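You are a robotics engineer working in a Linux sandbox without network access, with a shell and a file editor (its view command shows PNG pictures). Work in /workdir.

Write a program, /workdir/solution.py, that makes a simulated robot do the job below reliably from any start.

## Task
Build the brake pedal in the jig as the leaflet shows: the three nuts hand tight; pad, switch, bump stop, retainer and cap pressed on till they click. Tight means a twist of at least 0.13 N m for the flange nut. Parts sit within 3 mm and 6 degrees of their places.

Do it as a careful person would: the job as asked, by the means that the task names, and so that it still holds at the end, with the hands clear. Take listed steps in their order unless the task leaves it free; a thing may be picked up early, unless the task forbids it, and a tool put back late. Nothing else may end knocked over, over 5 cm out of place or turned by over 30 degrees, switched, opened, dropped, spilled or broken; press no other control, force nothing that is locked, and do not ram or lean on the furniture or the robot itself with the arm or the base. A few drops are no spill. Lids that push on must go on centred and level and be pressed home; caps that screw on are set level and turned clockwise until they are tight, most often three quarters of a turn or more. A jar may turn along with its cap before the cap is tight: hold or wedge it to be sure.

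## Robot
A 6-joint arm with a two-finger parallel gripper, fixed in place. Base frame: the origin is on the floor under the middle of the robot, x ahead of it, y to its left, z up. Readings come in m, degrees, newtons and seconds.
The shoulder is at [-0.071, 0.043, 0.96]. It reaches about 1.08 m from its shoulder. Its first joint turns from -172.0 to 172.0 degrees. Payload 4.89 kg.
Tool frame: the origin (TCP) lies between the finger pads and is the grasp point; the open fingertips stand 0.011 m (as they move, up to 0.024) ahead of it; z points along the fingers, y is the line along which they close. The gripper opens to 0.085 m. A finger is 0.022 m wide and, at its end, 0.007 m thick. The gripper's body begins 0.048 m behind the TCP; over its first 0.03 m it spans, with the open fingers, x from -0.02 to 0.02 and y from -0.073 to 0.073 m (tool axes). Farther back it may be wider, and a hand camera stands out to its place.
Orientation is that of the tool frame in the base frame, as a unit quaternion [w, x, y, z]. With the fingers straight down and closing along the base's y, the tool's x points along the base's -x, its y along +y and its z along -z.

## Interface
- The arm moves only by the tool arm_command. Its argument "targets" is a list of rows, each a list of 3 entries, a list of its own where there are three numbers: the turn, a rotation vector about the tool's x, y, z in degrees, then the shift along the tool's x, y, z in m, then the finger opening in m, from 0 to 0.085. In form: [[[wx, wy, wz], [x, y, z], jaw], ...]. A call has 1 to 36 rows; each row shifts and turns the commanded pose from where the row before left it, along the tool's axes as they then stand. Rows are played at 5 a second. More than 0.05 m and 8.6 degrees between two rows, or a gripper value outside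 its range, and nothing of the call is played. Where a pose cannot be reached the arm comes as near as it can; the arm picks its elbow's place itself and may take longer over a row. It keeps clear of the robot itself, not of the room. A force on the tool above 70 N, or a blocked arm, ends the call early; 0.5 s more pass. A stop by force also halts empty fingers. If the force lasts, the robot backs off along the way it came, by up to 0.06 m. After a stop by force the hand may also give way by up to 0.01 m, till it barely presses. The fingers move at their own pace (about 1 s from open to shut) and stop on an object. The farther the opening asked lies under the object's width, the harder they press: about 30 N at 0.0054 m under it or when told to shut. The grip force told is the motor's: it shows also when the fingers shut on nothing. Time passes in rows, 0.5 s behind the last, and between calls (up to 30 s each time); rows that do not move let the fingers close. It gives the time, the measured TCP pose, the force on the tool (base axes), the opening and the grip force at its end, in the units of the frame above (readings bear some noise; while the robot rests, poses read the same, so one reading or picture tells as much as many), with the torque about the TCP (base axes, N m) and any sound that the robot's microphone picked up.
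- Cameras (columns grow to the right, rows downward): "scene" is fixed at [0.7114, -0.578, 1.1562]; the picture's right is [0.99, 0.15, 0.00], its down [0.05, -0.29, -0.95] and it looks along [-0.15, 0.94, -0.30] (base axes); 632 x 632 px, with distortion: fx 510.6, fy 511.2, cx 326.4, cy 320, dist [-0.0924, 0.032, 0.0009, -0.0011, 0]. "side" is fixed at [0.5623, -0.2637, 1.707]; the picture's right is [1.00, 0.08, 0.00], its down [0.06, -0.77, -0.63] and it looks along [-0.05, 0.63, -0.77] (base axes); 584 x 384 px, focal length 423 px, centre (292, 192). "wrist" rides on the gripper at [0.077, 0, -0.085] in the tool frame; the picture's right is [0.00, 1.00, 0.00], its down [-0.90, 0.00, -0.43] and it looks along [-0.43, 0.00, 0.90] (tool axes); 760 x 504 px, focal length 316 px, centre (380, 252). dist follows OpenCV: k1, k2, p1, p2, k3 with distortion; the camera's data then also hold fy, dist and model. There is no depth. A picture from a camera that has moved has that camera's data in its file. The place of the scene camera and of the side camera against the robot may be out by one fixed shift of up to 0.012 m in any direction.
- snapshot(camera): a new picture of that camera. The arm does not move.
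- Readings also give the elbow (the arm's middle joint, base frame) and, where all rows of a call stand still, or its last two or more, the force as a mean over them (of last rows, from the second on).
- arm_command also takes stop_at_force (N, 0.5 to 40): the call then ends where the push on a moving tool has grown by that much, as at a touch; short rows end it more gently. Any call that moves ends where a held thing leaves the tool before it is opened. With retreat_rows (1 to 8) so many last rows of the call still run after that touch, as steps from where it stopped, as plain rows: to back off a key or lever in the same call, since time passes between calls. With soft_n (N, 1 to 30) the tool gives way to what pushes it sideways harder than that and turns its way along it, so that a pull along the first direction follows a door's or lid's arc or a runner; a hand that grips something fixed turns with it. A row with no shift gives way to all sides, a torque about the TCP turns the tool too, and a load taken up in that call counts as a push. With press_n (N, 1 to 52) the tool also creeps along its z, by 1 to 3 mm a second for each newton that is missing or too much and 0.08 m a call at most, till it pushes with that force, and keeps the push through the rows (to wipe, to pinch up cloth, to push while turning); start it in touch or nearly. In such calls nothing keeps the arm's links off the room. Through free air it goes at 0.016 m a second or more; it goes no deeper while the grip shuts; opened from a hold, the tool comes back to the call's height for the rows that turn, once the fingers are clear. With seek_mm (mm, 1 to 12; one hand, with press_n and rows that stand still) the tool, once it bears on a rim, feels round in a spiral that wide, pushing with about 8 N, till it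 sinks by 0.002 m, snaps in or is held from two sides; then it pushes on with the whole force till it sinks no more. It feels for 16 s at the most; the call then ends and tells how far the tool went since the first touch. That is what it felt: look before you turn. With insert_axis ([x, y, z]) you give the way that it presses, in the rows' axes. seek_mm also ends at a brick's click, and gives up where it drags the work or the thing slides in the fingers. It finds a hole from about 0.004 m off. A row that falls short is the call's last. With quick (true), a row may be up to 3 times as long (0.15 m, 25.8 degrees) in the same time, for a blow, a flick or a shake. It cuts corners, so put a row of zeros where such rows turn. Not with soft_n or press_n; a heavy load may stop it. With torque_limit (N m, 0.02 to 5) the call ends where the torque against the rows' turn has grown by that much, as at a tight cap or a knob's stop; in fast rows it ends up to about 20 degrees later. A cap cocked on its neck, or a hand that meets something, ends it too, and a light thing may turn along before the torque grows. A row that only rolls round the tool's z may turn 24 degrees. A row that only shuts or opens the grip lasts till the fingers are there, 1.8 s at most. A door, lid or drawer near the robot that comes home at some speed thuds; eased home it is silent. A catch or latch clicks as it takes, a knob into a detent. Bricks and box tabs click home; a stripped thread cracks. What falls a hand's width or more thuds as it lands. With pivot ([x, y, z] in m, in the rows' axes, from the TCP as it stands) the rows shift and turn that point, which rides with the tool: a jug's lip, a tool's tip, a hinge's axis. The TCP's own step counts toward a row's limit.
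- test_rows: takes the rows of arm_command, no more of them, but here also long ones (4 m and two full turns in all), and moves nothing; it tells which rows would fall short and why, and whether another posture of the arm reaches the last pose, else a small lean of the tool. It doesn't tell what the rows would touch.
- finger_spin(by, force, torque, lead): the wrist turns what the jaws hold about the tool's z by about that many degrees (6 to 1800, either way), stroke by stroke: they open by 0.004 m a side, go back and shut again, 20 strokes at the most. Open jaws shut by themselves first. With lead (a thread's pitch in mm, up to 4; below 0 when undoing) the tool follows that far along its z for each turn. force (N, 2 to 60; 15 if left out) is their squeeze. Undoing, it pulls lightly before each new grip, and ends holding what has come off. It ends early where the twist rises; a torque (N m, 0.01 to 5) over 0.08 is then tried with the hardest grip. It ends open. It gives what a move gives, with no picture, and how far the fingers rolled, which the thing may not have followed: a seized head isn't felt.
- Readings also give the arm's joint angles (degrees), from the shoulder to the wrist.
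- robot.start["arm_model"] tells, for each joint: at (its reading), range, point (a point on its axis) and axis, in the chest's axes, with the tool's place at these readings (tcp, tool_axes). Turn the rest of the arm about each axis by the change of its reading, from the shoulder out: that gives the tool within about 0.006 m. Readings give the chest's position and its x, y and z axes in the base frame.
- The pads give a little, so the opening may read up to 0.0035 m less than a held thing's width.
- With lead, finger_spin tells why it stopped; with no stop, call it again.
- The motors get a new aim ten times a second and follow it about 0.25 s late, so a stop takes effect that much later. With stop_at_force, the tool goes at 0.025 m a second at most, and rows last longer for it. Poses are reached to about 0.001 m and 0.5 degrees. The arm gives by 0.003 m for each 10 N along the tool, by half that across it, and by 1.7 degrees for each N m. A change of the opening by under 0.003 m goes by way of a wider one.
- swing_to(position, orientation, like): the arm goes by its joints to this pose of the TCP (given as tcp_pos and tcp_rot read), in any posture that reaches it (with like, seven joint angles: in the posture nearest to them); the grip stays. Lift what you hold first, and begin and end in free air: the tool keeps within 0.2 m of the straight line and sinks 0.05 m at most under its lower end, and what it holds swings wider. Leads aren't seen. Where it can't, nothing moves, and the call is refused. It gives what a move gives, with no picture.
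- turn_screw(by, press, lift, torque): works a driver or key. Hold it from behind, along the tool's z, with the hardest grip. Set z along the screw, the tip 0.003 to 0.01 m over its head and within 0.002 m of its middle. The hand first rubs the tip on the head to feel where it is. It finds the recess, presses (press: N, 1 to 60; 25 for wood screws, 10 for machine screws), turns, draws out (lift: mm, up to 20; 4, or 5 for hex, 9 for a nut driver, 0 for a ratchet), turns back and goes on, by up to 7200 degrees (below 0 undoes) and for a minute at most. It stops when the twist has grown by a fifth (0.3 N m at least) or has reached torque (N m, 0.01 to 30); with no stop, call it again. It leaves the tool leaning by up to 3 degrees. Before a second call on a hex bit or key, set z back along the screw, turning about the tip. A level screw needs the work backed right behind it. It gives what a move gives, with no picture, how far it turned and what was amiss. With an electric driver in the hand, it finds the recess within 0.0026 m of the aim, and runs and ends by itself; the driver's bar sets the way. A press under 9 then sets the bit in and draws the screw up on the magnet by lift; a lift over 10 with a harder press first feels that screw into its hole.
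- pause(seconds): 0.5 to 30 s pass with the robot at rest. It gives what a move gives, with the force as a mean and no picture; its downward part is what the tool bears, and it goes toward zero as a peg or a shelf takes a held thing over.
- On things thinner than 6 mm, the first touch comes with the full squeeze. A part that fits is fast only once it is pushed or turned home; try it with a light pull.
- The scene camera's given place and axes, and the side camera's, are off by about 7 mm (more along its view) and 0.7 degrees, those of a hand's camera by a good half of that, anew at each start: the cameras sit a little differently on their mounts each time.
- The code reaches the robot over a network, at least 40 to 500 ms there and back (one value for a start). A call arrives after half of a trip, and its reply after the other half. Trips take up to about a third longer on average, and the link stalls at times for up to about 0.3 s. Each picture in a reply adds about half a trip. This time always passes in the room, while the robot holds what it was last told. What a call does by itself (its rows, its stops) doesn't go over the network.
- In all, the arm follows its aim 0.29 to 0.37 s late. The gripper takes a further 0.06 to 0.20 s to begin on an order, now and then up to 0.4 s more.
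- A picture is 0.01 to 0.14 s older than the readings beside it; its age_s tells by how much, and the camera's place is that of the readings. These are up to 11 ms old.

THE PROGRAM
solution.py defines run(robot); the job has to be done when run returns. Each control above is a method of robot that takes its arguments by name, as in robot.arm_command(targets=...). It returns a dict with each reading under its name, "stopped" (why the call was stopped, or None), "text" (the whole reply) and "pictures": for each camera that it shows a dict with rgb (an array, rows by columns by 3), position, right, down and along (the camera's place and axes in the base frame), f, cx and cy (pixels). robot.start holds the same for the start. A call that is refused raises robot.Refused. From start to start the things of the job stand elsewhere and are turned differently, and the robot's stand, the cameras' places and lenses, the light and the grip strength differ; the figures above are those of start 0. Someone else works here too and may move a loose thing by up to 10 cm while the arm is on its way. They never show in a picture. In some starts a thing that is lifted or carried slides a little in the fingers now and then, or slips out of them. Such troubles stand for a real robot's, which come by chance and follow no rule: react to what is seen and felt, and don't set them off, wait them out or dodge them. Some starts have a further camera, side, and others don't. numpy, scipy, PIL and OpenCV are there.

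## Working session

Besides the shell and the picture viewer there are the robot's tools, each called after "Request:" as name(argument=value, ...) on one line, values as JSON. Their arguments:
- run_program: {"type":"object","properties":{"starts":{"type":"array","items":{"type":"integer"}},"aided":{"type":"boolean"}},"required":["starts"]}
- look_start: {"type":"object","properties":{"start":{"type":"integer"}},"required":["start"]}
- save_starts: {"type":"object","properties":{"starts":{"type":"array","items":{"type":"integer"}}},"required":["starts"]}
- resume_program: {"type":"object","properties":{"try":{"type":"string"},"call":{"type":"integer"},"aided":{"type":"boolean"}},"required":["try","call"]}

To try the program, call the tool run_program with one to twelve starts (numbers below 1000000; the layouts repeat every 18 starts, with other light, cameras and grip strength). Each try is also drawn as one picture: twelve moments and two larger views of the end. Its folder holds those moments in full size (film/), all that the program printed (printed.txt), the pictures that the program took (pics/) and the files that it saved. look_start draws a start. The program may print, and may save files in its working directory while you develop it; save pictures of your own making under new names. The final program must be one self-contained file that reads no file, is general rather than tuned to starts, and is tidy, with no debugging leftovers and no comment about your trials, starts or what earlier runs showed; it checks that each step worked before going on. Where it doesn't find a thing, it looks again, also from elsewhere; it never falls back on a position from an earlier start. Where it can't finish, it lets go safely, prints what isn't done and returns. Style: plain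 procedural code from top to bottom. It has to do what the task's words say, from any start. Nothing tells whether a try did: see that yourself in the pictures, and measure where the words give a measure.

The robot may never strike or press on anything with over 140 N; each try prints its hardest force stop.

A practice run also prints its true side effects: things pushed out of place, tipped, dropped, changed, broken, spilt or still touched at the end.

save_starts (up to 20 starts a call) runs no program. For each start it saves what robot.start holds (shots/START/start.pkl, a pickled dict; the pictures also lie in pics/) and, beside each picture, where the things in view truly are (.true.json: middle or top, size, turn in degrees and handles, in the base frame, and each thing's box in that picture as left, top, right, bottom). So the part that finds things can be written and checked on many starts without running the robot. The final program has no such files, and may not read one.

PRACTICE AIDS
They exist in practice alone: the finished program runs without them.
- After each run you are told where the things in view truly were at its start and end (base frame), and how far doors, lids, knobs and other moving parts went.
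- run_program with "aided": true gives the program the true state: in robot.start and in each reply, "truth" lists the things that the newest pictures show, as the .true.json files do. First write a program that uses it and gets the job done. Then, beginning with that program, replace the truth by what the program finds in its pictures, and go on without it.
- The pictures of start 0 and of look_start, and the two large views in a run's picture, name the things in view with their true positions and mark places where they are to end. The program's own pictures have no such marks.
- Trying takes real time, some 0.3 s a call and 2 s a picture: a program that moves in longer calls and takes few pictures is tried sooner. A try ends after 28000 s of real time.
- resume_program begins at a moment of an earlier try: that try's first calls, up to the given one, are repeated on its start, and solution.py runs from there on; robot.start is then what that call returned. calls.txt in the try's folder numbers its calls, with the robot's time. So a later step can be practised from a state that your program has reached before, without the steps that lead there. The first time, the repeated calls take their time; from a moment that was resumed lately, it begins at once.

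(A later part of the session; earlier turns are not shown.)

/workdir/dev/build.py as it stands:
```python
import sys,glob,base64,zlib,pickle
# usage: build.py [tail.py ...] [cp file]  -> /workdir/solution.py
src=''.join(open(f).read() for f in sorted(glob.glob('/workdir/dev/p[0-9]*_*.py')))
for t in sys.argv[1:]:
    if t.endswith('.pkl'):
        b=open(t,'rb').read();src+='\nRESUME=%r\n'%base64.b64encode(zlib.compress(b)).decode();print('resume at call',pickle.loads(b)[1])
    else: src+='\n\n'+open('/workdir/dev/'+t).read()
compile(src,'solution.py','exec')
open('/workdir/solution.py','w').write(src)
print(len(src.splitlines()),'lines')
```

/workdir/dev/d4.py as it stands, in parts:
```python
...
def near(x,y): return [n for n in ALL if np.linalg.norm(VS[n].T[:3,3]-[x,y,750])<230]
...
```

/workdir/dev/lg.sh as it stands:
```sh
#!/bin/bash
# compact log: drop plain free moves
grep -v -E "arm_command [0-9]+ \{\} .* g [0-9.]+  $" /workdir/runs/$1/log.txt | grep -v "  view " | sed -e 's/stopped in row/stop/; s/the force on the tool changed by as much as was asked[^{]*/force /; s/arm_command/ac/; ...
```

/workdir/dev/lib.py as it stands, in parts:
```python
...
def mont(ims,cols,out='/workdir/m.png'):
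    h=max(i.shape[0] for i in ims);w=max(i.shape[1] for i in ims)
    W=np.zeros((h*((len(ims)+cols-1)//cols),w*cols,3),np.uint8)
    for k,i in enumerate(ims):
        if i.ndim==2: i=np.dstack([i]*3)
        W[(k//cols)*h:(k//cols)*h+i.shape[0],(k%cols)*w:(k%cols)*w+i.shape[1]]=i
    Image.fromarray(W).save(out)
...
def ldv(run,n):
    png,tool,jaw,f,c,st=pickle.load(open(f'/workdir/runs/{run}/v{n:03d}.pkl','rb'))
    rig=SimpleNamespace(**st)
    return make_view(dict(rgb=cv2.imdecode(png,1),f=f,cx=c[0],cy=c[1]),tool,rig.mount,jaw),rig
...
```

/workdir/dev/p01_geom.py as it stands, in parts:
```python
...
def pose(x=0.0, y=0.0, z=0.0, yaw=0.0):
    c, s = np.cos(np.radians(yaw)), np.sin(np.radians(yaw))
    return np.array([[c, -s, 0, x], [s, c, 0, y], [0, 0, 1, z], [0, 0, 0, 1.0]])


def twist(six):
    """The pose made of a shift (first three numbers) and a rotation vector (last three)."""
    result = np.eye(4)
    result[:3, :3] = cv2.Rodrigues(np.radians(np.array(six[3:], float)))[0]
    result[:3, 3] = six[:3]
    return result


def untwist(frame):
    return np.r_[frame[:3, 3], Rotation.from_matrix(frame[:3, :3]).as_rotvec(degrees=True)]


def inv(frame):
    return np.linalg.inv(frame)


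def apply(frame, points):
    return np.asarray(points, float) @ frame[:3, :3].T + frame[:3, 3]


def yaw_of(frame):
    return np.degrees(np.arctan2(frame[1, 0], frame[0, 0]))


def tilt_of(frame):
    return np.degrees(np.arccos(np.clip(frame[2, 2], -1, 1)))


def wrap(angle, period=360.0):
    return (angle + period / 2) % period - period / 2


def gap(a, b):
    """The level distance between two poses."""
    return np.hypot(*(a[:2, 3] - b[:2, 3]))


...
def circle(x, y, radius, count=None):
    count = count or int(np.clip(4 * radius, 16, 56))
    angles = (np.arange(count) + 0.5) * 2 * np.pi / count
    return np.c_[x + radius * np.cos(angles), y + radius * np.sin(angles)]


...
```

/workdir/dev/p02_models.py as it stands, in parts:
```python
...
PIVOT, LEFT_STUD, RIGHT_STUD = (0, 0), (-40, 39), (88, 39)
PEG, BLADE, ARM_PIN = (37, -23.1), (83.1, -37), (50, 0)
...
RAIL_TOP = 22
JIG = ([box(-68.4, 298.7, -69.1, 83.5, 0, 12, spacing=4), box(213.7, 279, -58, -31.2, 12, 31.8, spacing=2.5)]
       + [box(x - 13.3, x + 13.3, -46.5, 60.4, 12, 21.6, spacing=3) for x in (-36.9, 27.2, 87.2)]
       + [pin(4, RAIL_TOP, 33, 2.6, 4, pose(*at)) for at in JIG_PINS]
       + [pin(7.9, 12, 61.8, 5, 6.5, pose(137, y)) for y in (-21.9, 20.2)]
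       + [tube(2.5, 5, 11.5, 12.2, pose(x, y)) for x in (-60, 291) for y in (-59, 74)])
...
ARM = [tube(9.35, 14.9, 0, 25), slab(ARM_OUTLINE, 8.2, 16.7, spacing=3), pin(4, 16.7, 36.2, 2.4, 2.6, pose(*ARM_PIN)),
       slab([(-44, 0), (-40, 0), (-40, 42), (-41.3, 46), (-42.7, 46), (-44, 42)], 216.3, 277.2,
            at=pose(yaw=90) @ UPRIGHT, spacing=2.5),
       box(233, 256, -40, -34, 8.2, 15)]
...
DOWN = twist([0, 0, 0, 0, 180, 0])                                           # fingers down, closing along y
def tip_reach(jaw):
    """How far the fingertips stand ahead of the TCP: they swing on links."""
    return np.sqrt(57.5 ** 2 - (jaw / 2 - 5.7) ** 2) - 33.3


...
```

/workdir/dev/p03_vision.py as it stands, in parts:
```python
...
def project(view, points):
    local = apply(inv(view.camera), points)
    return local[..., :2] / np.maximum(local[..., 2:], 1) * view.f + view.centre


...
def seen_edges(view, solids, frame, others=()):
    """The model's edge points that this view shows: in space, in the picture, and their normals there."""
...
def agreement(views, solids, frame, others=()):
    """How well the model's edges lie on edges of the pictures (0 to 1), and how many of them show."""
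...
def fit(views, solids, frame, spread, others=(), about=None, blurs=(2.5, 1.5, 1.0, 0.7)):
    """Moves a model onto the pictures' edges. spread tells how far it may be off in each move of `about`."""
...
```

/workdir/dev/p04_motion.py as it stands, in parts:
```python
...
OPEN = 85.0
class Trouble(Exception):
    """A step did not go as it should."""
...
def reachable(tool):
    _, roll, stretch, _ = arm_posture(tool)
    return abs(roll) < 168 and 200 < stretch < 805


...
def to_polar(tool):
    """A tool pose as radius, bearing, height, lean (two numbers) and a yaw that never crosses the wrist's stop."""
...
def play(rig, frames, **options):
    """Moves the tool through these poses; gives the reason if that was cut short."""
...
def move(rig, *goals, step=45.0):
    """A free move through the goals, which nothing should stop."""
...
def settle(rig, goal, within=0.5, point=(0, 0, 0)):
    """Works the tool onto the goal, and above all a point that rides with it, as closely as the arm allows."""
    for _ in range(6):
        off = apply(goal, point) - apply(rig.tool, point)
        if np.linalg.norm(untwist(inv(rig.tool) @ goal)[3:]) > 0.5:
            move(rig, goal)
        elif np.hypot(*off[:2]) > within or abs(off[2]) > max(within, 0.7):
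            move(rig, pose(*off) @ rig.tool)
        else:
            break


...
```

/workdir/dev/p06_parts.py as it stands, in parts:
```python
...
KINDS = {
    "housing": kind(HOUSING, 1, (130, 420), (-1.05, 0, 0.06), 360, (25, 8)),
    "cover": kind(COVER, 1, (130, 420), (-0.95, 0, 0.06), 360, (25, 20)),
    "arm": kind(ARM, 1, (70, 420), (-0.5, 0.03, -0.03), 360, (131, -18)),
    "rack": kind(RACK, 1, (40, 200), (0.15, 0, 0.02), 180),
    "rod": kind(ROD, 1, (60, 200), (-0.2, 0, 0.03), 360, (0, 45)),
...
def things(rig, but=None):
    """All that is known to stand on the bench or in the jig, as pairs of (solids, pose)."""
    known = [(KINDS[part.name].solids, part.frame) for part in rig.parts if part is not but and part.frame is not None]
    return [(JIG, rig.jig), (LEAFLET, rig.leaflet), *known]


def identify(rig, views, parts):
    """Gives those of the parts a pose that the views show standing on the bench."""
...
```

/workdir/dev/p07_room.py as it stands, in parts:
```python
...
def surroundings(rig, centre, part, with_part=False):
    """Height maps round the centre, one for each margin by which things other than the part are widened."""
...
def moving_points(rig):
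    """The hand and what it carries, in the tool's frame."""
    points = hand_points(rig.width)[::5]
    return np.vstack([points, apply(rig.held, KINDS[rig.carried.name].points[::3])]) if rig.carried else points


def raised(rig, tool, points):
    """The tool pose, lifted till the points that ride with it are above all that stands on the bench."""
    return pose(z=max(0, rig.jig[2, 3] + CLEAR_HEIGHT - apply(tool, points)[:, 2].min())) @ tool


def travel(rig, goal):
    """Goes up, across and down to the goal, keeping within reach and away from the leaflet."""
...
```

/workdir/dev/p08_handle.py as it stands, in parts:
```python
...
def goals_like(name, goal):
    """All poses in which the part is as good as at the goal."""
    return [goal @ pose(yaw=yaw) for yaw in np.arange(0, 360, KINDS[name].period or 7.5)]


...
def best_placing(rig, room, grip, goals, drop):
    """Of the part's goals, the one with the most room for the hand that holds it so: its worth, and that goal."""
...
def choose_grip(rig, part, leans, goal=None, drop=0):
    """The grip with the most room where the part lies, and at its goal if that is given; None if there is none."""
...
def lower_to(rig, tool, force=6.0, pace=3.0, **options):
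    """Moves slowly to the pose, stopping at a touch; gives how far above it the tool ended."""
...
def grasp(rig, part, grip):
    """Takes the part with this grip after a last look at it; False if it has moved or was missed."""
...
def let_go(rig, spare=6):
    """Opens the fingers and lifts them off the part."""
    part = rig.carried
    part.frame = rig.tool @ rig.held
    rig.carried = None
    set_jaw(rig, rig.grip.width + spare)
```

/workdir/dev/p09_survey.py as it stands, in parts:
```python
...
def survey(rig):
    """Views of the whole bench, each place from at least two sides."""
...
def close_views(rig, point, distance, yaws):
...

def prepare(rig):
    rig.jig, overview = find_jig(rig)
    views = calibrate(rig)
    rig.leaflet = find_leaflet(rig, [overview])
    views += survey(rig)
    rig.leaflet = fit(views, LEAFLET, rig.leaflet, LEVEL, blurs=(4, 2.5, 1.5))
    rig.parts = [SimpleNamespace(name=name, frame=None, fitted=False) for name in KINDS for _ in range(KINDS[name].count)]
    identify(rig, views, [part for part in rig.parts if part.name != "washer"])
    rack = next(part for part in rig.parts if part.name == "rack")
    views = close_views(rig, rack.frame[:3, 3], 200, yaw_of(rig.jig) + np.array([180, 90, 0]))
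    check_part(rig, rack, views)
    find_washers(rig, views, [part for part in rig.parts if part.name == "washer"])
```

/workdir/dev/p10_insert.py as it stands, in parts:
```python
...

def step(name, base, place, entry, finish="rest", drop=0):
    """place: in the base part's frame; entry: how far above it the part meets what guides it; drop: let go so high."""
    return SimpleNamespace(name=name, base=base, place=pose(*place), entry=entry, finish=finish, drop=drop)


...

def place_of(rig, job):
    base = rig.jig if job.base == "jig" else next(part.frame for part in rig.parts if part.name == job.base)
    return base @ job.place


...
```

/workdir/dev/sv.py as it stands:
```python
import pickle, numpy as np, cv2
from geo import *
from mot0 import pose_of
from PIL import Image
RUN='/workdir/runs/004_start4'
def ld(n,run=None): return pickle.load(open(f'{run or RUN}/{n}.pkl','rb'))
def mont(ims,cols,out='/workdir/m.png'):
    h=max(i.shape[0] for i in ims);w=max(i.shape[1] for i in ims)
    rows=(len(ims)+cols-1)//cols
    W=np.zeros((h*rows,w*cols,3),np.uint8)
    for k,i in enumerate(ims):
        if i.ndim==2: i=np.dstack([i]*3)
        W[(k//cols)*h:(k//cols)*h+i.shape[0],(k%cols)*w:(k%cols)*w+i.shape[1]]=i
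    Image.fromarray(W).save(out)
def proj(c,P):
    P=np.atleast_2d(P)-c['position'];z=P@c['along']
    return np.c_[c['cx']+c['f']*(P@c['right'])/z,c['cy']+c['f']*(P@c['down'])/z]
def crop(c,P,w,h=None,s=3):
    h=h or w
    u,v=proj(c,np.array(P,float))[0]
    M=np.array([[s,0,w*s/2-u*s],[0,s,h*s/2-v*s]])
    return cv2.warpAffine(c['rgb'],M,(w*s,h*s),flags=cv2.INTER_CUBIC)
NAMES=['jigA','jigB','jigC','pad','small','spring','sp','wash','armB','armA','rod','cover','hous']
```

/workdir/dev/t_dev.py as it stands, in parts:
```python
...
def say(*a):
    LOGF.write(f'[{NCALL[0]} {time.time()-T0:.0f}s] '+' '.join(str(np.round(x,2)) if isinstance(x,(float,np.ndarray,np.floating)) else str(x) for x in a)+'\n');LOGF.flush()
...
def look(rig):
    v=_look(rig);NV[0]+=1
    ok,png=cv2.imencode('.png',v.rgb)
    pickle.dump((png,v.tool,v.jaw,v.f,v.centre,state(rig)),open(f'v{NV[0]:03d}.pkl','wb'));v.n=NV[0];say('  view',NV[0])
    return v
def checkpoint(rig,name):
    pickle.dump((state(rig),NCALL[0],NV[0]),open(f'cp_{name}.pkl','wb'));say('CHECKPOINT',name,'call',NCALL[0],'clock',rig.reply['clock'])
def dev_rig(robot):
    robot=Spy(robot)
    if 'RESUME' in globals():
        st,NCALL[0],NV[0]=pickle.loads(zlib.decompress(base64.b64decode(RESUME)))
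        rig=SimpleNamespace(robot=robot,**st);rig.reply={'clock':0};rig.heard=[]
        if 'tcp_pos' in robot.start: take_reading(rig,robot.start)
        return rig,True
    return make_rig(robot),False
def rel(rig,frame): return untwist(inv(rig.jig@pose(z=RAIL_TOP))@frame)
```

```bash
cd /workdir/dev
python - <<'E'
s=open('p10_insert.py').read()
a=s.index('def step(');b=s.index('def place_of')
s=s[:a]+'''def step(name, base, place, gates, finish="rest", drop=0):
    """place: in the base part's frame; gates: the heights above it at which the part must find its way onto
    something; drop: how high it is let go, where the hand cannot follow it."""
    return SimpleNamespace(name=name, base=base, place=pose(*place), gates=gates, finish=finish, drop=drop)


STEPS = [
    step("housing", "jig", (0, 0, RAIL_TOP), (11,)),
    step("washer", "housing", (*PIVOT, 6), (85, 55.5), drop=20),
    step("lower bush", "housing", (*PIVOT, 8), (83, 53.5), drop=8),
    step("bump stop", "housing", (*PEG, 6), (15,), "click"),
    step("switch", "housing", (*BLADE, 6), (14,), "click"),
    step("arm", "housing", (*PIVOT, 12), (79, 21, 11)),
    step("upper bush", "housing", (*PIVOT, 25), (66, 36.5), drop=3),
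    step("rod", "arm", (*ARM_PIN, 16.7), (31, 20)),
    step("sleeve", "housing", (*PIVOT, 41), (50, 20.5)),
    step("retainer", "arm", (*ARM_PIN, 26.1), (10.5,), "click"),
    step("spacer", "housing", (*LEFT_STUD, 6), (76,)),
    step("spacer", "housing", (*RIGHT_STUD, 6), (76,)),
    step("spring", "housing", (*PIVOT, 41, 0.6), (50, 15)),
    step("washer", "housing", (*PIVOT, 56), (35, 5.5), drop=2),
    step("cover", "housing", (*PIVOT, 61), (30, 21)),
    step("nut", "housing", (*LEFT_STUD, 66.3), (15.7,), "screw"),
    step("nut", "housing", (*RIGHT_STUD, 66.3), (15.7,), "screw"),
    step("nut", "housing", (*PIVOT, 66.3), (24.7,), "screw"),
    step("pad", "arm", (246.7, -44.5, 0.5), (45.5,), "click"),
    step("cap", "housing", (*PIVOT, 82), (9,), "click"),
]


def named(rig, name):
    return next(part for part in rig.parts if part.name == name)


def place_of(rig, job):
    return (rig.jig if job.base == "jig" else named(rig, job.base).frame) @ job.place


def assembly(rig):
    """The jig with all that is fitted in it, as one model in the base frame."""
    members = [(KINDS[part.name].solids, part.frame) for part in rig.parts if part.fitted]
    return [SimpleNamespace(**{**vars(solid), "at": frame @ solid.at, "centre": apply(frame, solid.centre)})
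            for solids, frame in [(JIG, rig.jig), *members] for solid in solids]


def sight(rig, job, goal):
    """Looks at the carried part over its goal: corrects how it is held and gives the goal as it is seen."""
    view, solids, built = look(rig), KINDS[rig.carried.name].solids, [(assembly(rig), np.eye(4))]
    pads = view.tool @ pose(z=tip_reach(rig.grip.width) - 6)
    frame = fit([view], solids, view.tool @ rig.held, (0.6, 0.3, 0.6, 1, 2, 1), built, pads)
    say('  held moved', untwist(inv(pads) @ frame @ inv(view.tool @ rig.held) @ pads), agreement([view], solids, frame, built))
    rig.held = inv(view.tool) @ frame
    shift = fit([view], *built[0], (1, 1, 0.1, 0.02, 0.02, 0.2), [(solids, frame)], pose(*goal[:3, 3]))
    if job.base == "arm":
        arm = named(rig, "arm")
        others = [(thing, shift @ at) for thing, at in things(rig, arm)] + [(solids, frame)]
        seen = fit([view], ARM, shift @ arm.frame, (0.3, 0.3, 0.05, 0.02, 0.02, 1.5), others)
        say('  arm moved', untwist(inv(shift @ arm.frame) @ seen), agreement([view], ARM, seen, others))
        shift, arm.frame = seen @ inv(arm.frame), inv(shift) @ seen
    say('  goal moved', untwist(pose(*-goal[:3, 3]) @ shift @ pose(*goal[:3, 3])))
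    return shift @ goal


def hold_over(rig, goal, height, within=0.4):
    settle(rig, pose(z=height) @ goal @ inv(rig.held), within, rig.held[:3, 3])


def offset_from(rig, goal):
    """How the carried part stands against the goal: its shift and its turn about the upright."""
    frame = rig.tool @ rig.held
    return np.r_[frame[:3, 3] - goal[:3, 3], wrap(yaw_of(frame) - yaw_of(goal))]


def bring_over(rig, job):
    """Carries the part to just above its place; gives the pose in which it is to end."""
    goal = place_of(rig, job)
    room = surroundings(rig, goal[:3, 3], rig.carried)
    held = SimpleNamespace(tool=inv(rig.held), width=rig.grip.width)
    worth, goal = best_placing(rig, room, held, goals_like(job.name, goal), job.drop)
    say('placing', worth, rel(rig, goal))
    travel(rig, pose(z=job.gates[0] + 8) @ goal @ inv(rig.held))
    hold_over(rig, goal, job.gates[0] + 8, 2.0)
    return sight(rig, job, goal)


def next_aim(goal, misses, lever):
    """The pose near the goal at which the opening most likely lies, after these misses."""
    x, y, yaw = np.mgrid[-3:3.1:0.2, -3:3.1:0.2, -1.5:1.6:0.25]
    chance = np.exp(-0.5 * ((x ** 2 + y ** 2) / 0.8 ** 2 + (yaw / 0.5) ** 2))
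    for miss in misses:
        apart = (x - miss[0]) ** 2 + (y - miss[1]) ** 2 + (lever * np.radians(yaw - miss[3])) ** 2
        chance *= 1 - 0.8 * np.exp(-0.5 * apart / 0.55 ** 2)
    best = np.unravel_index(chance.argmax(), chance.shape)
    return pose(x[best], y[best]) @ goal @ pose(yaw=yaw[best])


def sink(rig, aim, height, pace, force=5.0):
    """Lowers the carried part, giving way to what pushes it sideways, till it is at this height or bears."""
    for _ in range(4):
        lower_to(rig, pose(z=height) @ aim @ inv(rig.held), force, pace)
        pushed = np.hypot(*rig.force[:2]) > 3
        if pushed:
            move(rig, pose(*0.13 * rig.force[:2]) @ rig.tool)
            aim = pose(*offset_from(rig, aim)[:2]) @ aim
        if not (rig.stopped and pushed):
            break
    return aim


def pass_gate(rig, job, goal, gate):
    """Works the part past a height at which it may meet a rim; gives the aim with which it passed, or None."""
    aim, misses = goal, []
    if offset_from(rig, goal)[2] > gate + 8:
        aim = sink(rig, aim, gate + 3, 2.5)
    height = min(gate + 2.5, offset_from(rig, goal)[2]) if not rig.stopped else offset_from(rig, goal)[2] + 1.5
    for _ in range(9):
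        hold_over(rig, aim, height)
        aim = sink(rig, aim, max(gate - 4.5, job.drop), 1.0)
        offset = offset_from(rig, goal)
        say('  gate', gate, offset, bool(rig.stopped))
        if not rig.stopped or offset[2] < gate - 3.5:
            return aim
        misses.append(offset)
        aim, height = next_aim(goal, misses, 60 if job.name in ("housing", "cover", "pad") else 0), offset[2] + 1.8
    return None


def feed(rig, job, goal):
    """Lowers the carried part through its gates onto its seat."""
    rig.stopped = None
    for gate in job.gates:
        goal = pass_gate(rig, job, goal, gate)
        if goal is None:
            return False
    if offset_from(rig, goal)[2] > job.drop + 7:
        goal = sink(rig, goal, job.drop + (0 if job.drop else 4), 2.5)
    if not job.drop:
        sink(rig, goal, -4, 1.0)
    say('  fed', offset_from(rig, goal), rig.force)
    return offset_from(rig, goal)[2] < job.drop + 2.5
'''
open('p10_insert.py','w').write(s)
s=open('p04_motion.py').read()
s=s.replace("""        if np.linalg.norm(untwist(inv(rig.tool) @ goal)[3:]) > 0.5:""","""        if np.hypot(*rig.force[:2]) > 4:
            break
        if np.linalg.norm(untwist(inv(rig.tool) @ goal)[3:]) > 0.5:""")
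open('p04_motion.py','w').write(s)
s=open('p09_survey.py').read()
s=s.replace('''def prepare(rig):''','''def look_again(rig, part, near):
    """Finds a part that is not where it was: round the point first, then all over the bench."""
    part.frame = None
    lost = [other for other in rig.parts if other.frame is None and other is not rig.carried]
    point = np.r_[near[:2], rig.jig[2, 3]]
    bearing = np.degrees(to_polar(pose(*point) @ DOWN)[1])
    identify(rig, close_views(rig, point, 270, bearing + np.array([-70, 0, 70])), lost)
    if part.frame is None:
        identify(rig, survey(rig), lost)


def prepare(rig):''')
open('p09_survey.py','w').write(s)
E
cat > t_c.py <<'E'
def do_step(rig,k):
    job=STEPS[k];say('=== STEP',k,job.name)
    goal=place_of(rig,job)
    for i in range(3):
        part=min((p for p in rig.parts if p.name==job.name and not p.fitted),key=lambda p:gap(p.frame,goal))
        grip=choose_grip(rig,part,(0,10,-10),goal,job.drop)
        say({a:b for a,b in vars(grip).items() if a!='tool'},yaw_of(grip.tool))
        ok=grasp(rig,part,grip);say('grasp',ok,rig.width,grip.width)
        if ok: break
        look_again(rig,part,part.frame[:3,3]);say('found',rel(rig,part.frame))
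    move(rig,pose(z=20)@rig.tool,step=10)
    goal=bring_over(rig,job)
    checkpoint(rig,f'over{k}')
    if job.finish=='screw': raise Trouble('stop here')
    rig.heard=[]
    if not feed(rig,job,goal): look(rig);raise Trouble('feed')
    if job.finish=='click':
        for f in (12,17,22):
            if 'snap' in rig.heard: break
            play(rig,[rig.tool]*5,press_n=f);say('pressed',f,offset_from(rig,goal))
    let_go(rig)
    part.frame,part.fitted=goal,True
    move(rig,raised(rig,rig.tool,moving_points(rig)),step=25)
    look(rig)
    checkpoint(rig,f'done{k}')
def run(robot):
    global VERBOSE
    rig,resumed=dev_rig(robot)
    if not resumed:
        prepare(rig)
        checkpoint(rig,'prepared')
    VERBOSE=True
    for p in rig.parts:
        if p.name=='washer' and not p.fitted and tilt_of(p.frame)<15: p.frame=pose(*p.frame[:2,3],rig.jig[2,3]+12,yaw_of(p.frame))
    for k in range(sum(p.fitted for p in rig.parts),LAST): do_step(rig,k)
LAST=20
E
python build.py t_dev.py t_c.py ../runs/018_start4/cp_done6.pkl
```

```text
resume at call 175
1399 lines
```

Request:
resume_program(try="018_start4", call=175, aided=true)

```text
start 4: the program crashed; ended at 706 s after 187 calls; force stops 0; side effects: bp spring is still touched; picture: runs/021_start4/film.png
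truly, at the start (base frame, m): pedal housing middle [0.347, 0.691, 0.786], turned -172.0 degrees; bare pedal arm middle [0.327, 0.377, 0.763], turned -37.0 degrees; thrust washer middle [0.506, 0.159, 0.753], turned -43.0 degrees; flanged bush middle [0.613, 0.032, 0.748], turned 121.0 degrees; spacer tube middle [0.507, 0.063, 0.768], turned 125.0 degrees; thrust washer middle [0.542, 0.116, 0.753], turned -31.0 degrees; flanged bush middle [0.589, 0.171, 0.748], turned -75.0 degrees; spacer tube middle [0.638, 0.066, 0.768], turned -60.0 degrees; push rod middle [0.074, 0.56, 0.745], turned -134.0 degrees; spring sleeve middle [0.594, 0.247, 0.748], turned -72.0 degrees; return spring middle [0.796, 0.176, 0.747], turned -146.0 degrees; housing cover middle [0.09, 0.663, 0.751], turned -53.0 degrees; ribbed pad middle [0.625, 0.292, 0.765], turned 137.0 degrees; rod retainer middle [0.526, 0.2, 0.746], turned -79.0 degrees; bump stop middle [0.617, 0.218, 0.754], turned -135.0 degrees; stop lamp switch middle [0.675, 0.347, 0.755], turned 80.0 degrees
truly, at the end (base frame, m): pedal housing middle [0.376, 0.504, 0.808], turned -45.0 degrees; bare pedal arm middle [0.436, 0.414, 0.797], turned -44.0 degrees; flanged bush middle [0.353, 0.516, 0.778], turned 145.0 degrees; spacer tube middle [0.353, 0.572, 0.796], turned 170.0 degrees; thrust washer middle [0.542, 0.116, 0.753], turned -31.0 degrees; flanged bush middle [0.353, 0.516, 0.796], turned -29.0 degrees; spacer tube middle [0.443, 0.481, 0.796], turned -15.0 degrees; push rod middle [0.421, 0.513, 0.796], turned -45.0 degrees; spring sleeve middle [0.354, 0.516, 0.812], turned -34.0 degrees; return spring middle [0.377, 0.521, 0.825], turned -48.0 degrees; housing cover middle [0.09, 0.663, 0.751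], turned -53.0 degrees; ribbed pad middle [0.625, 0.292, 0.765], turned 137.0 degrees; rod retainer middle [0.389, 0.481, 0.808], turned -71.0 degrees; bump stop middle [0.363, 0.473, 0.782], turned -68.0 degrees; stop lamp switch middle [0.386, 0.431, 0.783], turned -45.0 degrees; shaft cap middle [0.372, 0.207, 0.746], turned -153.0 degrees
Traceback (most recent call last):
  File "solution.py", line 1396, in run
    for k in range(sum(p.fitted for p in rig.parts),LAST): do_step(rig,k)
                                                           ~~~~~~~^^^^^^^
  File "solution.py", line 1377, in do_step
    if not feed(rig,job,goal): look(rig);raise Trouble('feed')
                                         ^^^^^^^^^^^^^^^^^^^^^
<run_path>.Trouble: feed
```

```bash
cd /workdir; R=$(ls runs | tail -1); echo $R; dev/lg.sh $R 200 | grep -v -E "^\S+ \S+ +> |CHECKPOINT over"; grep heard runs/$R/log.txt | grep -o -E "^\[[0-9]+|heard.*" | tr '\n' ' '
```

```text
021_start4
[175 134s] === STEP 7 rod
[175 134s] {'width': 19.6, 'lean': 10, 'rank': 0, 'opening': 31.6, 'margin': 8} 60.0
[182 142s] grasp True 19.9 19.6
[183 143s] placing 3.14 [50.04 -0.48 28.64  0.    0.    0.11]
[185 150s]   held moved [-0.13  0.03 -0.06 -0.38  0.   -1.71] (0.6529709398673609, 237)
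[185 151s]   arm moved [-0.16  0.37 -0.01 -0.   -0.    0.34] (0.6263933028884807, 328)
[185 151s]   goal moved [ 0.28  0.61  0.01 -0.   -0.    0.39]
[188 156s]   gate 31 [-0.25 -0.36 26.24  0.1 ] False
[192 165s]   gate 20 [-0.25  0.09 15.14  0.09] False
[194 172s]   fed [0.15 0.39 0.64 0.09] [ 0.2 -0.5  0.4]
[197 177s] CHECKPOINT done7 call 197 clock 420.6
[197 177s] === STEP 8 sleeve
[197 177s] {'width': 17.9, 'lean': 0, 'rank': 0, 'opening': 29.9, 'margin': (4.972998429019247)} -170.0
[206 188s] grasp True 17.8 17.9
[207 189s] placing 2.5 [ 0.02 -0.31 40.97  0.    0.   82.54]
[209 194s]   held moved [-0.22 -0.06 -0.27  0.12 -0.43 -0.  ] (0.660347995140795, 72)
[209 195s]   goal moved [ 0.04 -0.05  0.03 -0.   -0.   -0.03]
[212 200s]   gate 50 [-0.12  0.37 45.86  0.17] False
[215 207s]   gate 20.5 [ 0.15 -0.13 15.36 -0.34] False
[217 217s]   fed [ 0.12 -0.    1.06  0.17] [-0.5  0.4  0.8]
[220 222s] CHECKPOINT done8 call 220 clock 466.4
[220 222s] === STEP 9 retainer
[220 223s] {'width': 17.9, 'lean': 0, 'rank': 0, 'opening': 29.9, 'margin': (7.699720514842057)} -170.0
[225 231s] grasp True 17.9 17.9
[226 233s] placing 3.86 [49.88  0.19 38.03  0.    0.   52.96]
[228 240s]   held moved [-0.15 -0.04 -0.28 -0.06 -0.6   0.  ] (0.7332306395869369, 72)
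[228 240s]   arm moved [ 0.11 -0.62 -0.01  0.    0.    0.13] (0.5680913997069698, 391)
[228 240s]   goal moved [-0.37 -0.52  0.12 -0.01 -0.    0.06]
[233 250s]   gate 10.5 [ 0.31  0.14 10.63  0.07] True
[235 256s]   gate 10.5 [-0.39 -0.31 10.93  0.07] True
[239 265s]   gate 10.5 [-0.69  1.59 10.93  0.07] True
[246 279s]   gate 10.5 [ 1.01 -0.71 10.63  0.07] True
[248 285s]   gate 10.5 [-0.59  0.54 10.73  0.07] True
[250 291s]   gate 10.5 [ 1.06  0.29  5.43 -0.5 ] False
[251 301s]   fed [ 0.26 -0.    1.23  0.07] [ 0.6 -0.5 -0.1]
[254 310s] CHECKPOINT done9 call 254 clock 522.0
[254 310s] === STEP 10 spacer
[254 310s] {'width': 16.8, 'lean': 0, 'rank': 0, 'opening': 28.8, 'margin': (7.933897867700124)} 170.0
[261 321s] grasp True 16.5 16.8
[262 323s] placing 3.91 [-40.01  38.66   5.97   0.     0.    90.04]
[264 334s]   held moved [-0.03  0.03 -0.15  0.15  0.45  0.  ] (0.7602648721276264, 98)
[264 334s]   goal moved [-0.15 -0.32  0.06 -0.01  0.   -0.  ]
[267 343s]   gate 76 [-0.13 -0.53 71.42 -0.1 ] False
[270 366s]   fed [-0.79 -0.19  0.22 -0.1 ] [-0.1 -0.6 -0.8]
[273 372s] CHECKPOINT done10 call 273 clock 563.6
[273 372s] === STEP 11 spacer
[273 372s] {'width': 16.8, 'lean': 0, 'rank': 0, 'opening': 28.8, 'margin': (7.983465065352764)} 170.0
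[278 381s] grasp True 16.7 16.8
[279 383s] placing 3.98 [87.99 38.75  5.97  0.    0.   90.04]
[281 391s]   held moved [-0.28  0.04 -0.27  0.02  0.26  0.  ] (0.7485446613199018, 102)
[281 391s]   goal moved [ 0.11 -0.27 -0.   -0.01 -0.01 -0.05]
[283 397s]   gate 76 [ 0.42  0.22 71.21  0.17] False
[285 418s]   fed [0.32 0.02 0.11 0.06] [ 0.  -0.2  0.1]
[288 423s] CHECKPOINT done11 call 288 clock 600.7
[288 423s] === STEP 12 spring
[288 423s] {'width': 23, 'lean': 0, 'rank': 0, 'opening': 35, 'margin': (4.735220642922918)} -112.0
[294 432s] grasp True 22.7 23
[295 433s] placing 2.37 [ 0.02 -0.31 40.97  0.    0.    0.64]
[298 443s]   held moved [ 0.02 -0.06  0.14 -0.07 -1.41  0.39] (0.4376355806808515, 132)
[298 443s]   goal moved [ 0.07 -0.52  0.1  -0.01  0.   -0.07]
[306 455s]   gate 50 [-0.19 -0.22 46.5  -0.17] False
[314 470s]   gate 15 [ 0.51  0.58 15.9  -0.17] True
[317 478s]   gate 15 [-0.79  0.28 16.1  -0.17] True
[321 487s]   gate 15 [ 0.22 -0.68 16.    0.42] True
[328 500s]   gate 15 [ 0.51  0.1  15.9  -0.28] True
[335 515s]   gate 15 [-0.09 -0.2  15.9  -0.17] True
[342 528s]   gate 15 [ 0.51  1.08 15.9  -0.17] True
[347 538s]   gate 15 [-0.89 -1.02 16.   -0.17] True
[354 552s]   gate 15 [-0.44  1.19 16.    0.31] True
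[361 565s]   gate 15 [ 1.31  0.18 15.5   0.3 ] True
[251 heard': 'snap'} 
```

```bash
cd /workdir/dev; grep " view " ../runs/021_start4/log.txt | tail -5 | tr '\n' ' '; cat > zoom.py <<'E'
# zoom.py run x0 y0 x1 y1 scale n[o] ...
from lib import *
x0,y0,x1,y1,s=map(float,sys.argv[2:7]);ims=[]
for a in sys.argv[7:]:
    v,rig=ldv(sys.argv[1],int(a.rstrip('o')))
    im=cv2.warpAffine(np.clip(v.image*0.5+v.rgb*0.5,0,255).astype(np.uint8),np.array([[s,0,-x0*s],[0,s,-y0*s]]),(int((x1-x0)*s),int((y1-y0)*s)),flags=cv2.INTER_CUBIC)
    if a.endswith('o'):
        th=things(rig)+([(KINDS[rig.carried.name].solids,v.tool@rig.held)] if rig.carried else [])
        for so,T in th:
            for q in (seen_edges(v,so,T,th)[1]-[x0,y0])*s: cv2.circle(im,tuple(np.round(q*8).astype(int)),6,(255,0,255) if so is not th[-1][0] else (0,255,0),-1,cv2.LINE_AA,3)
    ims.append(im)
mont(ims,2)
E
N=$(grep " view " ../runs/021_start4/log.txt | tail -1 | awk '{print $NF}'); python zoom.py 021_start4 230 120 530 400 2.4 $((N-2))o $((N-1))o $N ${N}o
```

```text
[281 391s]   view 63 [288 423s]   view 64 [291 428s]   view 65 [298 443s]   view 66 [362 566s]   view 67 
```

View /workdir/m.png

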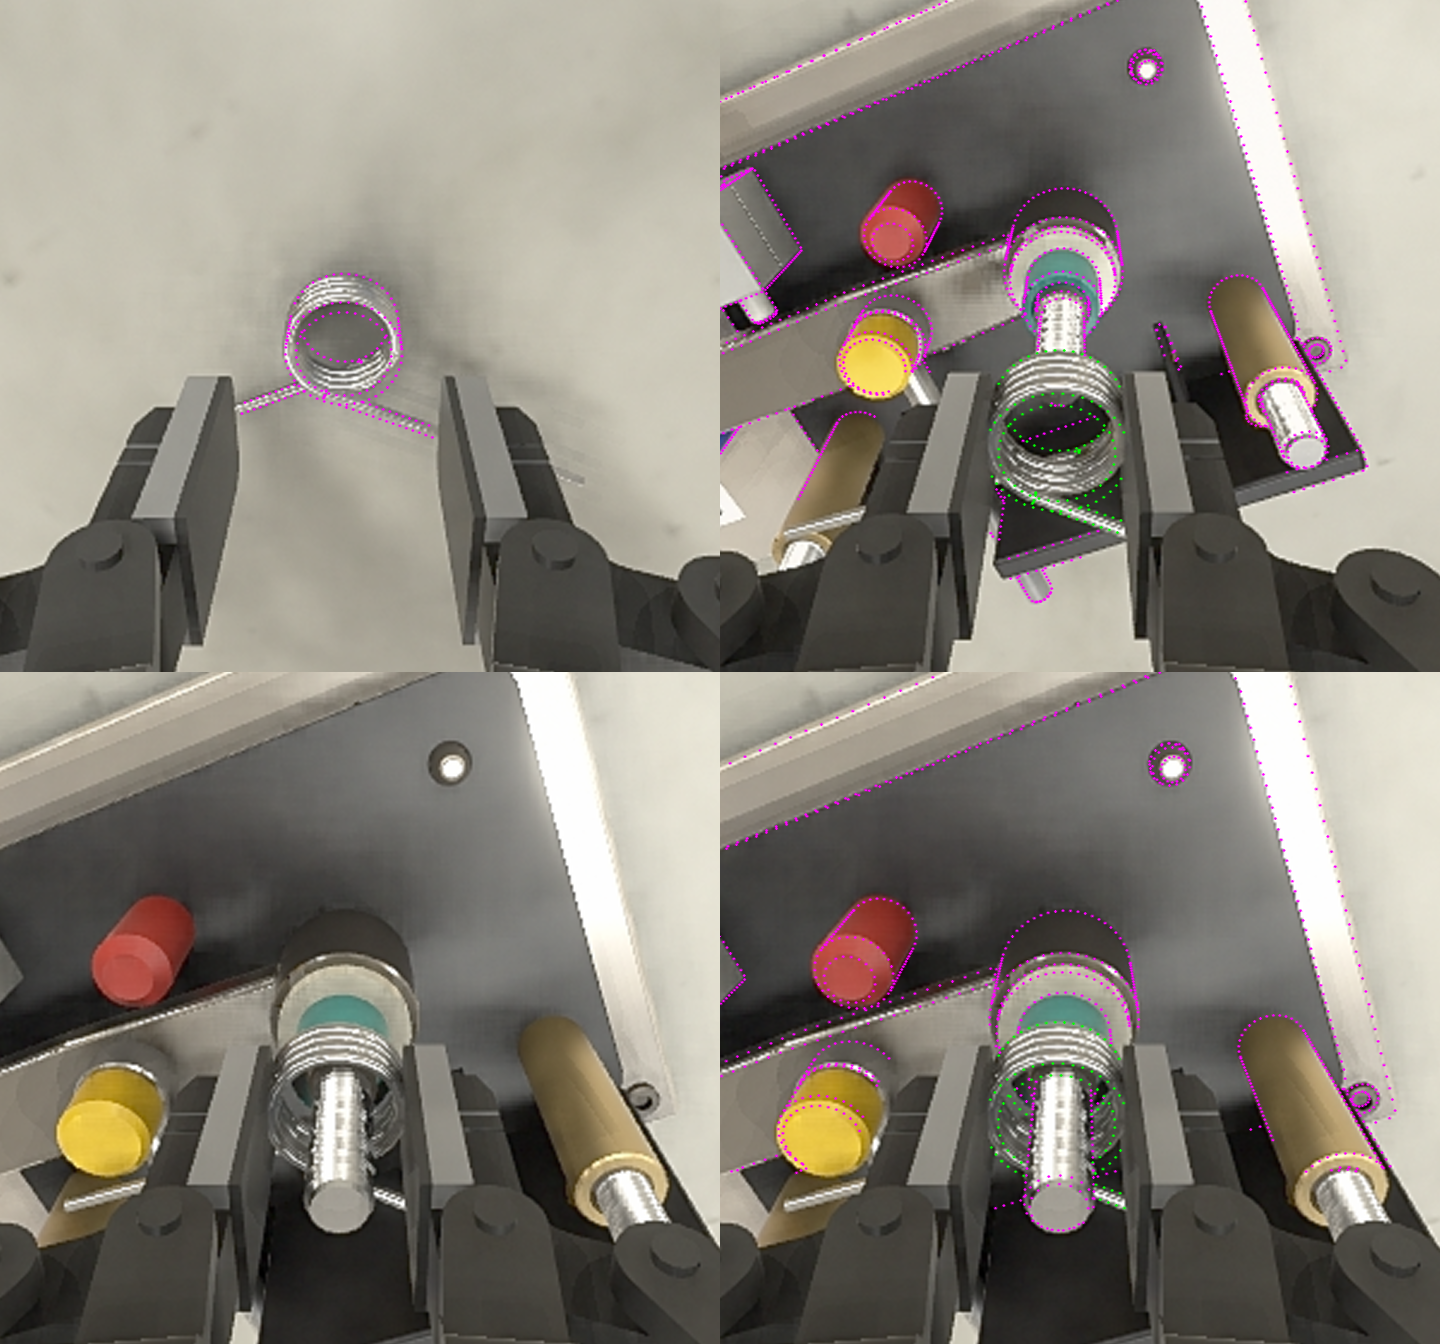

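```bash
cd /workdir/dev
cat dims.py | head -60; cat > t_d.py <<'E'
def run(robot):
    rig,resumed=dev_rig(robot)
    for name,d in (('spring',125),('pad',170),('nut',125),('cap',125),('cover',175)):
        p=named(rig,name);c=apply(p.frame,KINDS[name].middle)+[0,0,KINDS[name].height/2]
        b=np.degrees(to_polar(pose(*c)@DOWN)[1]);rig.jaw=OPEN
        for yaw in ((-135,-45,45,135) if name in('spring','pad') else (-70,70)):
            y=b+yaw
            for lean in ((0,-22) if name=='spring' else (-15,)):
                t=pose(*c,y)@twist([0,0,0,0,lean,0])@DOWN@pose(0.3*d-77,0,85-d-25)
                if not reachable(t): say('skip',name,yaw);continue
                travel(rig,t);say(name,yaw,lean);look(rig)
E
python build.py t_dev.py t_d.py ../runs/010_start4/cp_prepared.pkl
```

```text
"""offline fitting of dimensions"""
import pickle,numpy as np,cv2
exec(open('/workdir/dev/p0_head.py').read()+open('/workdir/dev/p1_geom.py').read())
from sv import mont
from meas import VW
def mkview(c):
    T=np.eye(4);T[:3,:3]=np.array([c['right'],c['down'],c['along']]).T;T[:3,3]=c['position']*1000
    return SimpleNamespace(T=T,rgb=c['rgb'],img=cv2.GaussianBlur(np.sqrt(c['rgb'].astype(np.float32)*255),(0,0),0.6))
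VS={n:mkview(c) for n,c in VW.items()}
g=np.array([cv2.cvtColor(v.rgb,cv2.COLOR_RGB2GRAY) for v in VS.values()])
MASK=cv2.erode((np.percentile(g,80,axis=0)>110).astype(np.uint8),np.ones((9,9)))
def pj(v,P):
    q=apply(inv(v.T),P);return q[:,:2]/q[:,2:]*315.8+[380,252]
def peaks(img,uv,nrm,W):
    s=np.arange(-W-1,W+1.01,0.5);tan=nrm[:,::-1]*[1,-1]
    pr=0
    for t in(-1,0,1):
        q=(uv[:,None]+nrm[:,None]*s[None,:,None]+t*tan[:,None]).astype(np.float32)
        pr=pr+cv2.remap(img,q[...,0],q[...,1],cv2.INTER_CUBIC)/3
    gr=np.sqrt(((pr[:,2:]-pr[:,:-2])**2).mean(2))
    a,b,c=gr[:,:-2],gr[:,1:-1],gr[:,2:]
    ok=(b>=a)&(b>c)
    off=s[2:-2]+0.25*(a-c)/np.minimum(a-2*b+c,-1e-6)
    return off,np.where(ok,b,0)
def visible(fn,x,v,others=()):
    solids,T=fn(x);eye=v.T[:3,3]
    P,D=edge_points(solids,apply(inv(T),eye));P=apply(T,P);D=D@T[:3,:3].T
    z=apply(inv(v.T),P)[:,2]
    uv=pj(v,P);t=pj(v,P+D*0.1)-uv;n=np.linalg.norm(t,axis=1)
    ok=(z>30)&(z<300)&(uv[:,0]>3)&(uv[:,0]<756)&(uv[:,1]>3)&(uv[:,1]<500)&(n>0.03)
    ok[ok]=MASK[uv[ok,1].astype(int),uv[ok,0].astype(int)]>0
    ok[ok]=~hidden(P[ok],eye,[(solids,T)]+list(others))
    return ok,uv,(t/n[:,None])[:,::-1]*[1,-1]
def fitdims(fn,p,names,fixed=(),sig=(3,2,1.2,0.8,0.6),others=(),prior=1.0):
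    keys=[k for k in p if k not in fixed];p=dict(p);p0=dict(p)
    F=lambda q:fn(SimpleNamespace(**q))
    for sg in sig:
        ms=[F(p)]+[F({**p,k:p[k]+0.003}) for k in keys]
        A=[];O=[];S=[]
        for n in names:
            v=VS[n];ok,uv,nr=visible(lambda m:m,ms[0],v,others)
            if ok.sum()<10: continue
            cols=[]
            for so,T in ms[1:]:
                P,_=edge_points(so,apply(inv(T),v.T[:3,3]))
                cols.append(((pj(v,apply(T,P))-uv)*nr).sum(1)[ok]/0.003 if len(P)==len(uv) else np.zeros(ok.sum()))
            o,s=peaks(v.img,uv[ok],nr[ok],8);A.append(np.array(cols).T);O.append(o);S.append(s)
        A,O,S=np.vstack(A),np.vstack(O),np.vstack(S);d=np.zeros(len(keys))
        S=np.clip((S-2.5)/12,0,1)*(1+S/60)
        for it in range(8):
            r=O-(A@d)[:,None];w=S*np.exp(-r*r/2/sg**2);w=w/(w.sum(1,keepdims=True)+0.3)
            Wt=w.sum(1);tg=(w*O).sum(1)
            H=A.T@(A*Wt[:,None])+np.eye(len(keys))*prior
            d=np.linalg.solve(H,A.T@tg+prior*np.array([p0[k]-p[k] for k in keys]))
        for k,e in zip(keys,d): p[k]+=e
    sd=np.sqrt(np.diag(np.linalg.inv(H)))
    print(' '.join(f'{k}={p[k]:.2f}'+('?' if s>0.2 else '') for k,s in zip(keys,sd)),'| support %.2f'%Wt.mean())
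    return p
def show(fn,p,names,size=450,others=()):
    out=[];m=fn(SimpleNamespace(**p))
resume at call 46
1374 lines
```

Request:
resume_program(try="010_start4", call=46, aided=true)

```text
start 4: the program ran to its end; ended at 229 s after 37 calls; force stops 0; side effects: none; picture: runs/022_start4/film.png
truly, at the start (base frame, m): pedal housing middle [0.347, 0.691, 0.786], turned -172.0 degrees; bare pedal arm middle [0.327, 0.377, 0.763], turned -37.0 degrees; thrust washer middle [0.506, 0.159, 0.753], turned -43.0 degrees; flanged bush middle [0.613, 0.032, 0.748], turned 121.0 degrees; spacer tube middle [0.507, 0.063, 0.768], turned 125.0 degrees; thrust washer middle [0.542, 0.116, 0.753], turned -31.0 degrees; flanged bush middle [0.589, 0.171, 0.748], turned -75.0 degrees; spacer tube middle [0.638, 0.066, 0.768], turned -60.0 degrees; push rod middle [0.074, 0.56, 0.745], turned -134.0 degrees; spring sleeve middle [0.594, 0.247, 0.748], turned -72.0 degrees; return spring middle [0.796, 0.176, 0.747], turned -146.0 degrees; housing cover middle [0.09, 0.663, 0.751], turned -53.0 degrees; ribbed pad middle [0.625, 0.292, 0.765], turned 137.0 degrees; rod retainer middle [0.526, 0.2, 0.746], turned -79.0 degrees; bump stop middle [0.617, 0.218, 0.754], turned -135.0 degrees; stop lamp switch middle [0.675, 0.347, 0.755], turned 80.0 degrees
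truly, at the end (base frame, m): pedal housing middle [0.347, 0.691, 0.786], turned -172.0 degrees; bare pedal arm middle [0.327, 0.377, 0.763], turned -37.0 degrees; thrust washer middle [0.506, 0.159, 0.753], turned -43.0 degrees; flanged bush middle [0.613, 0.032, 0.748], turned 121.0 degrees; spacer tube middle [0.507, 0.063, 0.768], turned 125.0 degrees; thrust washer middle [0.542, 0.116, 0.753], turned -31.0 degrees; flanged bush middle [0.589, 0.171, 0.748], turned -75.0 degrees; spacer tube middle [0.638, 0.066, 0.768], turned -60.0 degrees; push rod middle [0.074, 0.56, 0.745], turned -134.0 degrees; spring sleeve middle [0.594, 0.247, 0.748], turned -72.0 degrees; return spring middle [0.835, 0.212, 0.747], turned -146.0 degrees; housing cover middle [0.09, 0.663, 0.751], turned -53.0 degrees; ribbed pad middle [0.625, 0.292, 0.765], turned 137.0 degrees; rod retainer middle [0.526, 0.2, 0.746], turned -79.0 degrees; bump stop middle [0.617, 0.218, 0.754], turned -135.0 degrees; stop lamp switch middle [0.675, 0.347, 0.755], turned 80.0 degrees
```

```bash
cd /workdir/dev; grep -v '>' ../runs/022_start4/log.txt | tr '\n' ' '; cat > e2.py <<'E'
from lib import *
ims=[]
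for n in range(22,34):
    v,rig=ldv('022_start4',n)
    if n<30: c=np.array([821,222,747.]);c=apply(named(rig,'spring').frame,[0,0,7])+[39,36,0];r=45
    else: c=apply(named(rig,'pad').frame,[0,0,25]);r=85
    u=project(v,c[None])[0];s=190/r
    ims.append(cv2.warpAffine(np.clip(v.image*0.5+v.rgb*0.5,0,255).astype(np.uint8),np.array([[s,0,190-u[0]*s],[0,s,190-u[1]*s]]),(380,380),flags=cv2.INTER_CUBIC))
mont(ims,4)
E
python e2.py
```

```text
[47 85s] spring -135 0 [48 86s]   view 22 [49 88s] spring -135 -22 [50 91s]   view 23 [51 94s] spring -45 0 [52 95s]   view 24 [53 98s] spring -45 -22 [54 100s]   view 25 [55 103s] spring 45 0 [56 104s]   view 26 [57 106s] spring 45 -22 [58 108s]   view 27 [59 111s] spring 135 0 [60 112s]   view 28 [61 114s] spring 135 -22 [62 116s]   view 29 [64 122s] pad -135 -15 [65 123s]   view 30 [66 125s] pad -45 -15 [67 126s]   view 31 [68 128s] pad 45 -15 [69 130s]   view 32 [70 132s] pad 135 -15 [71 133s]   view 33 [72 137s] nut -70 -15 [73 139s]   view 34 [74 141s] nut 70 -15 [75 143s]   view 35 [76 147s] cap -70 -15 [77 149s]   view 36 [78 153s] cap 70 -15 [79 155s]   view 37 [80 157s] cover -70 -15 [81 160s]   view 38 [82 163s] cover 70 -15 [83 164s]   view 39 
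```

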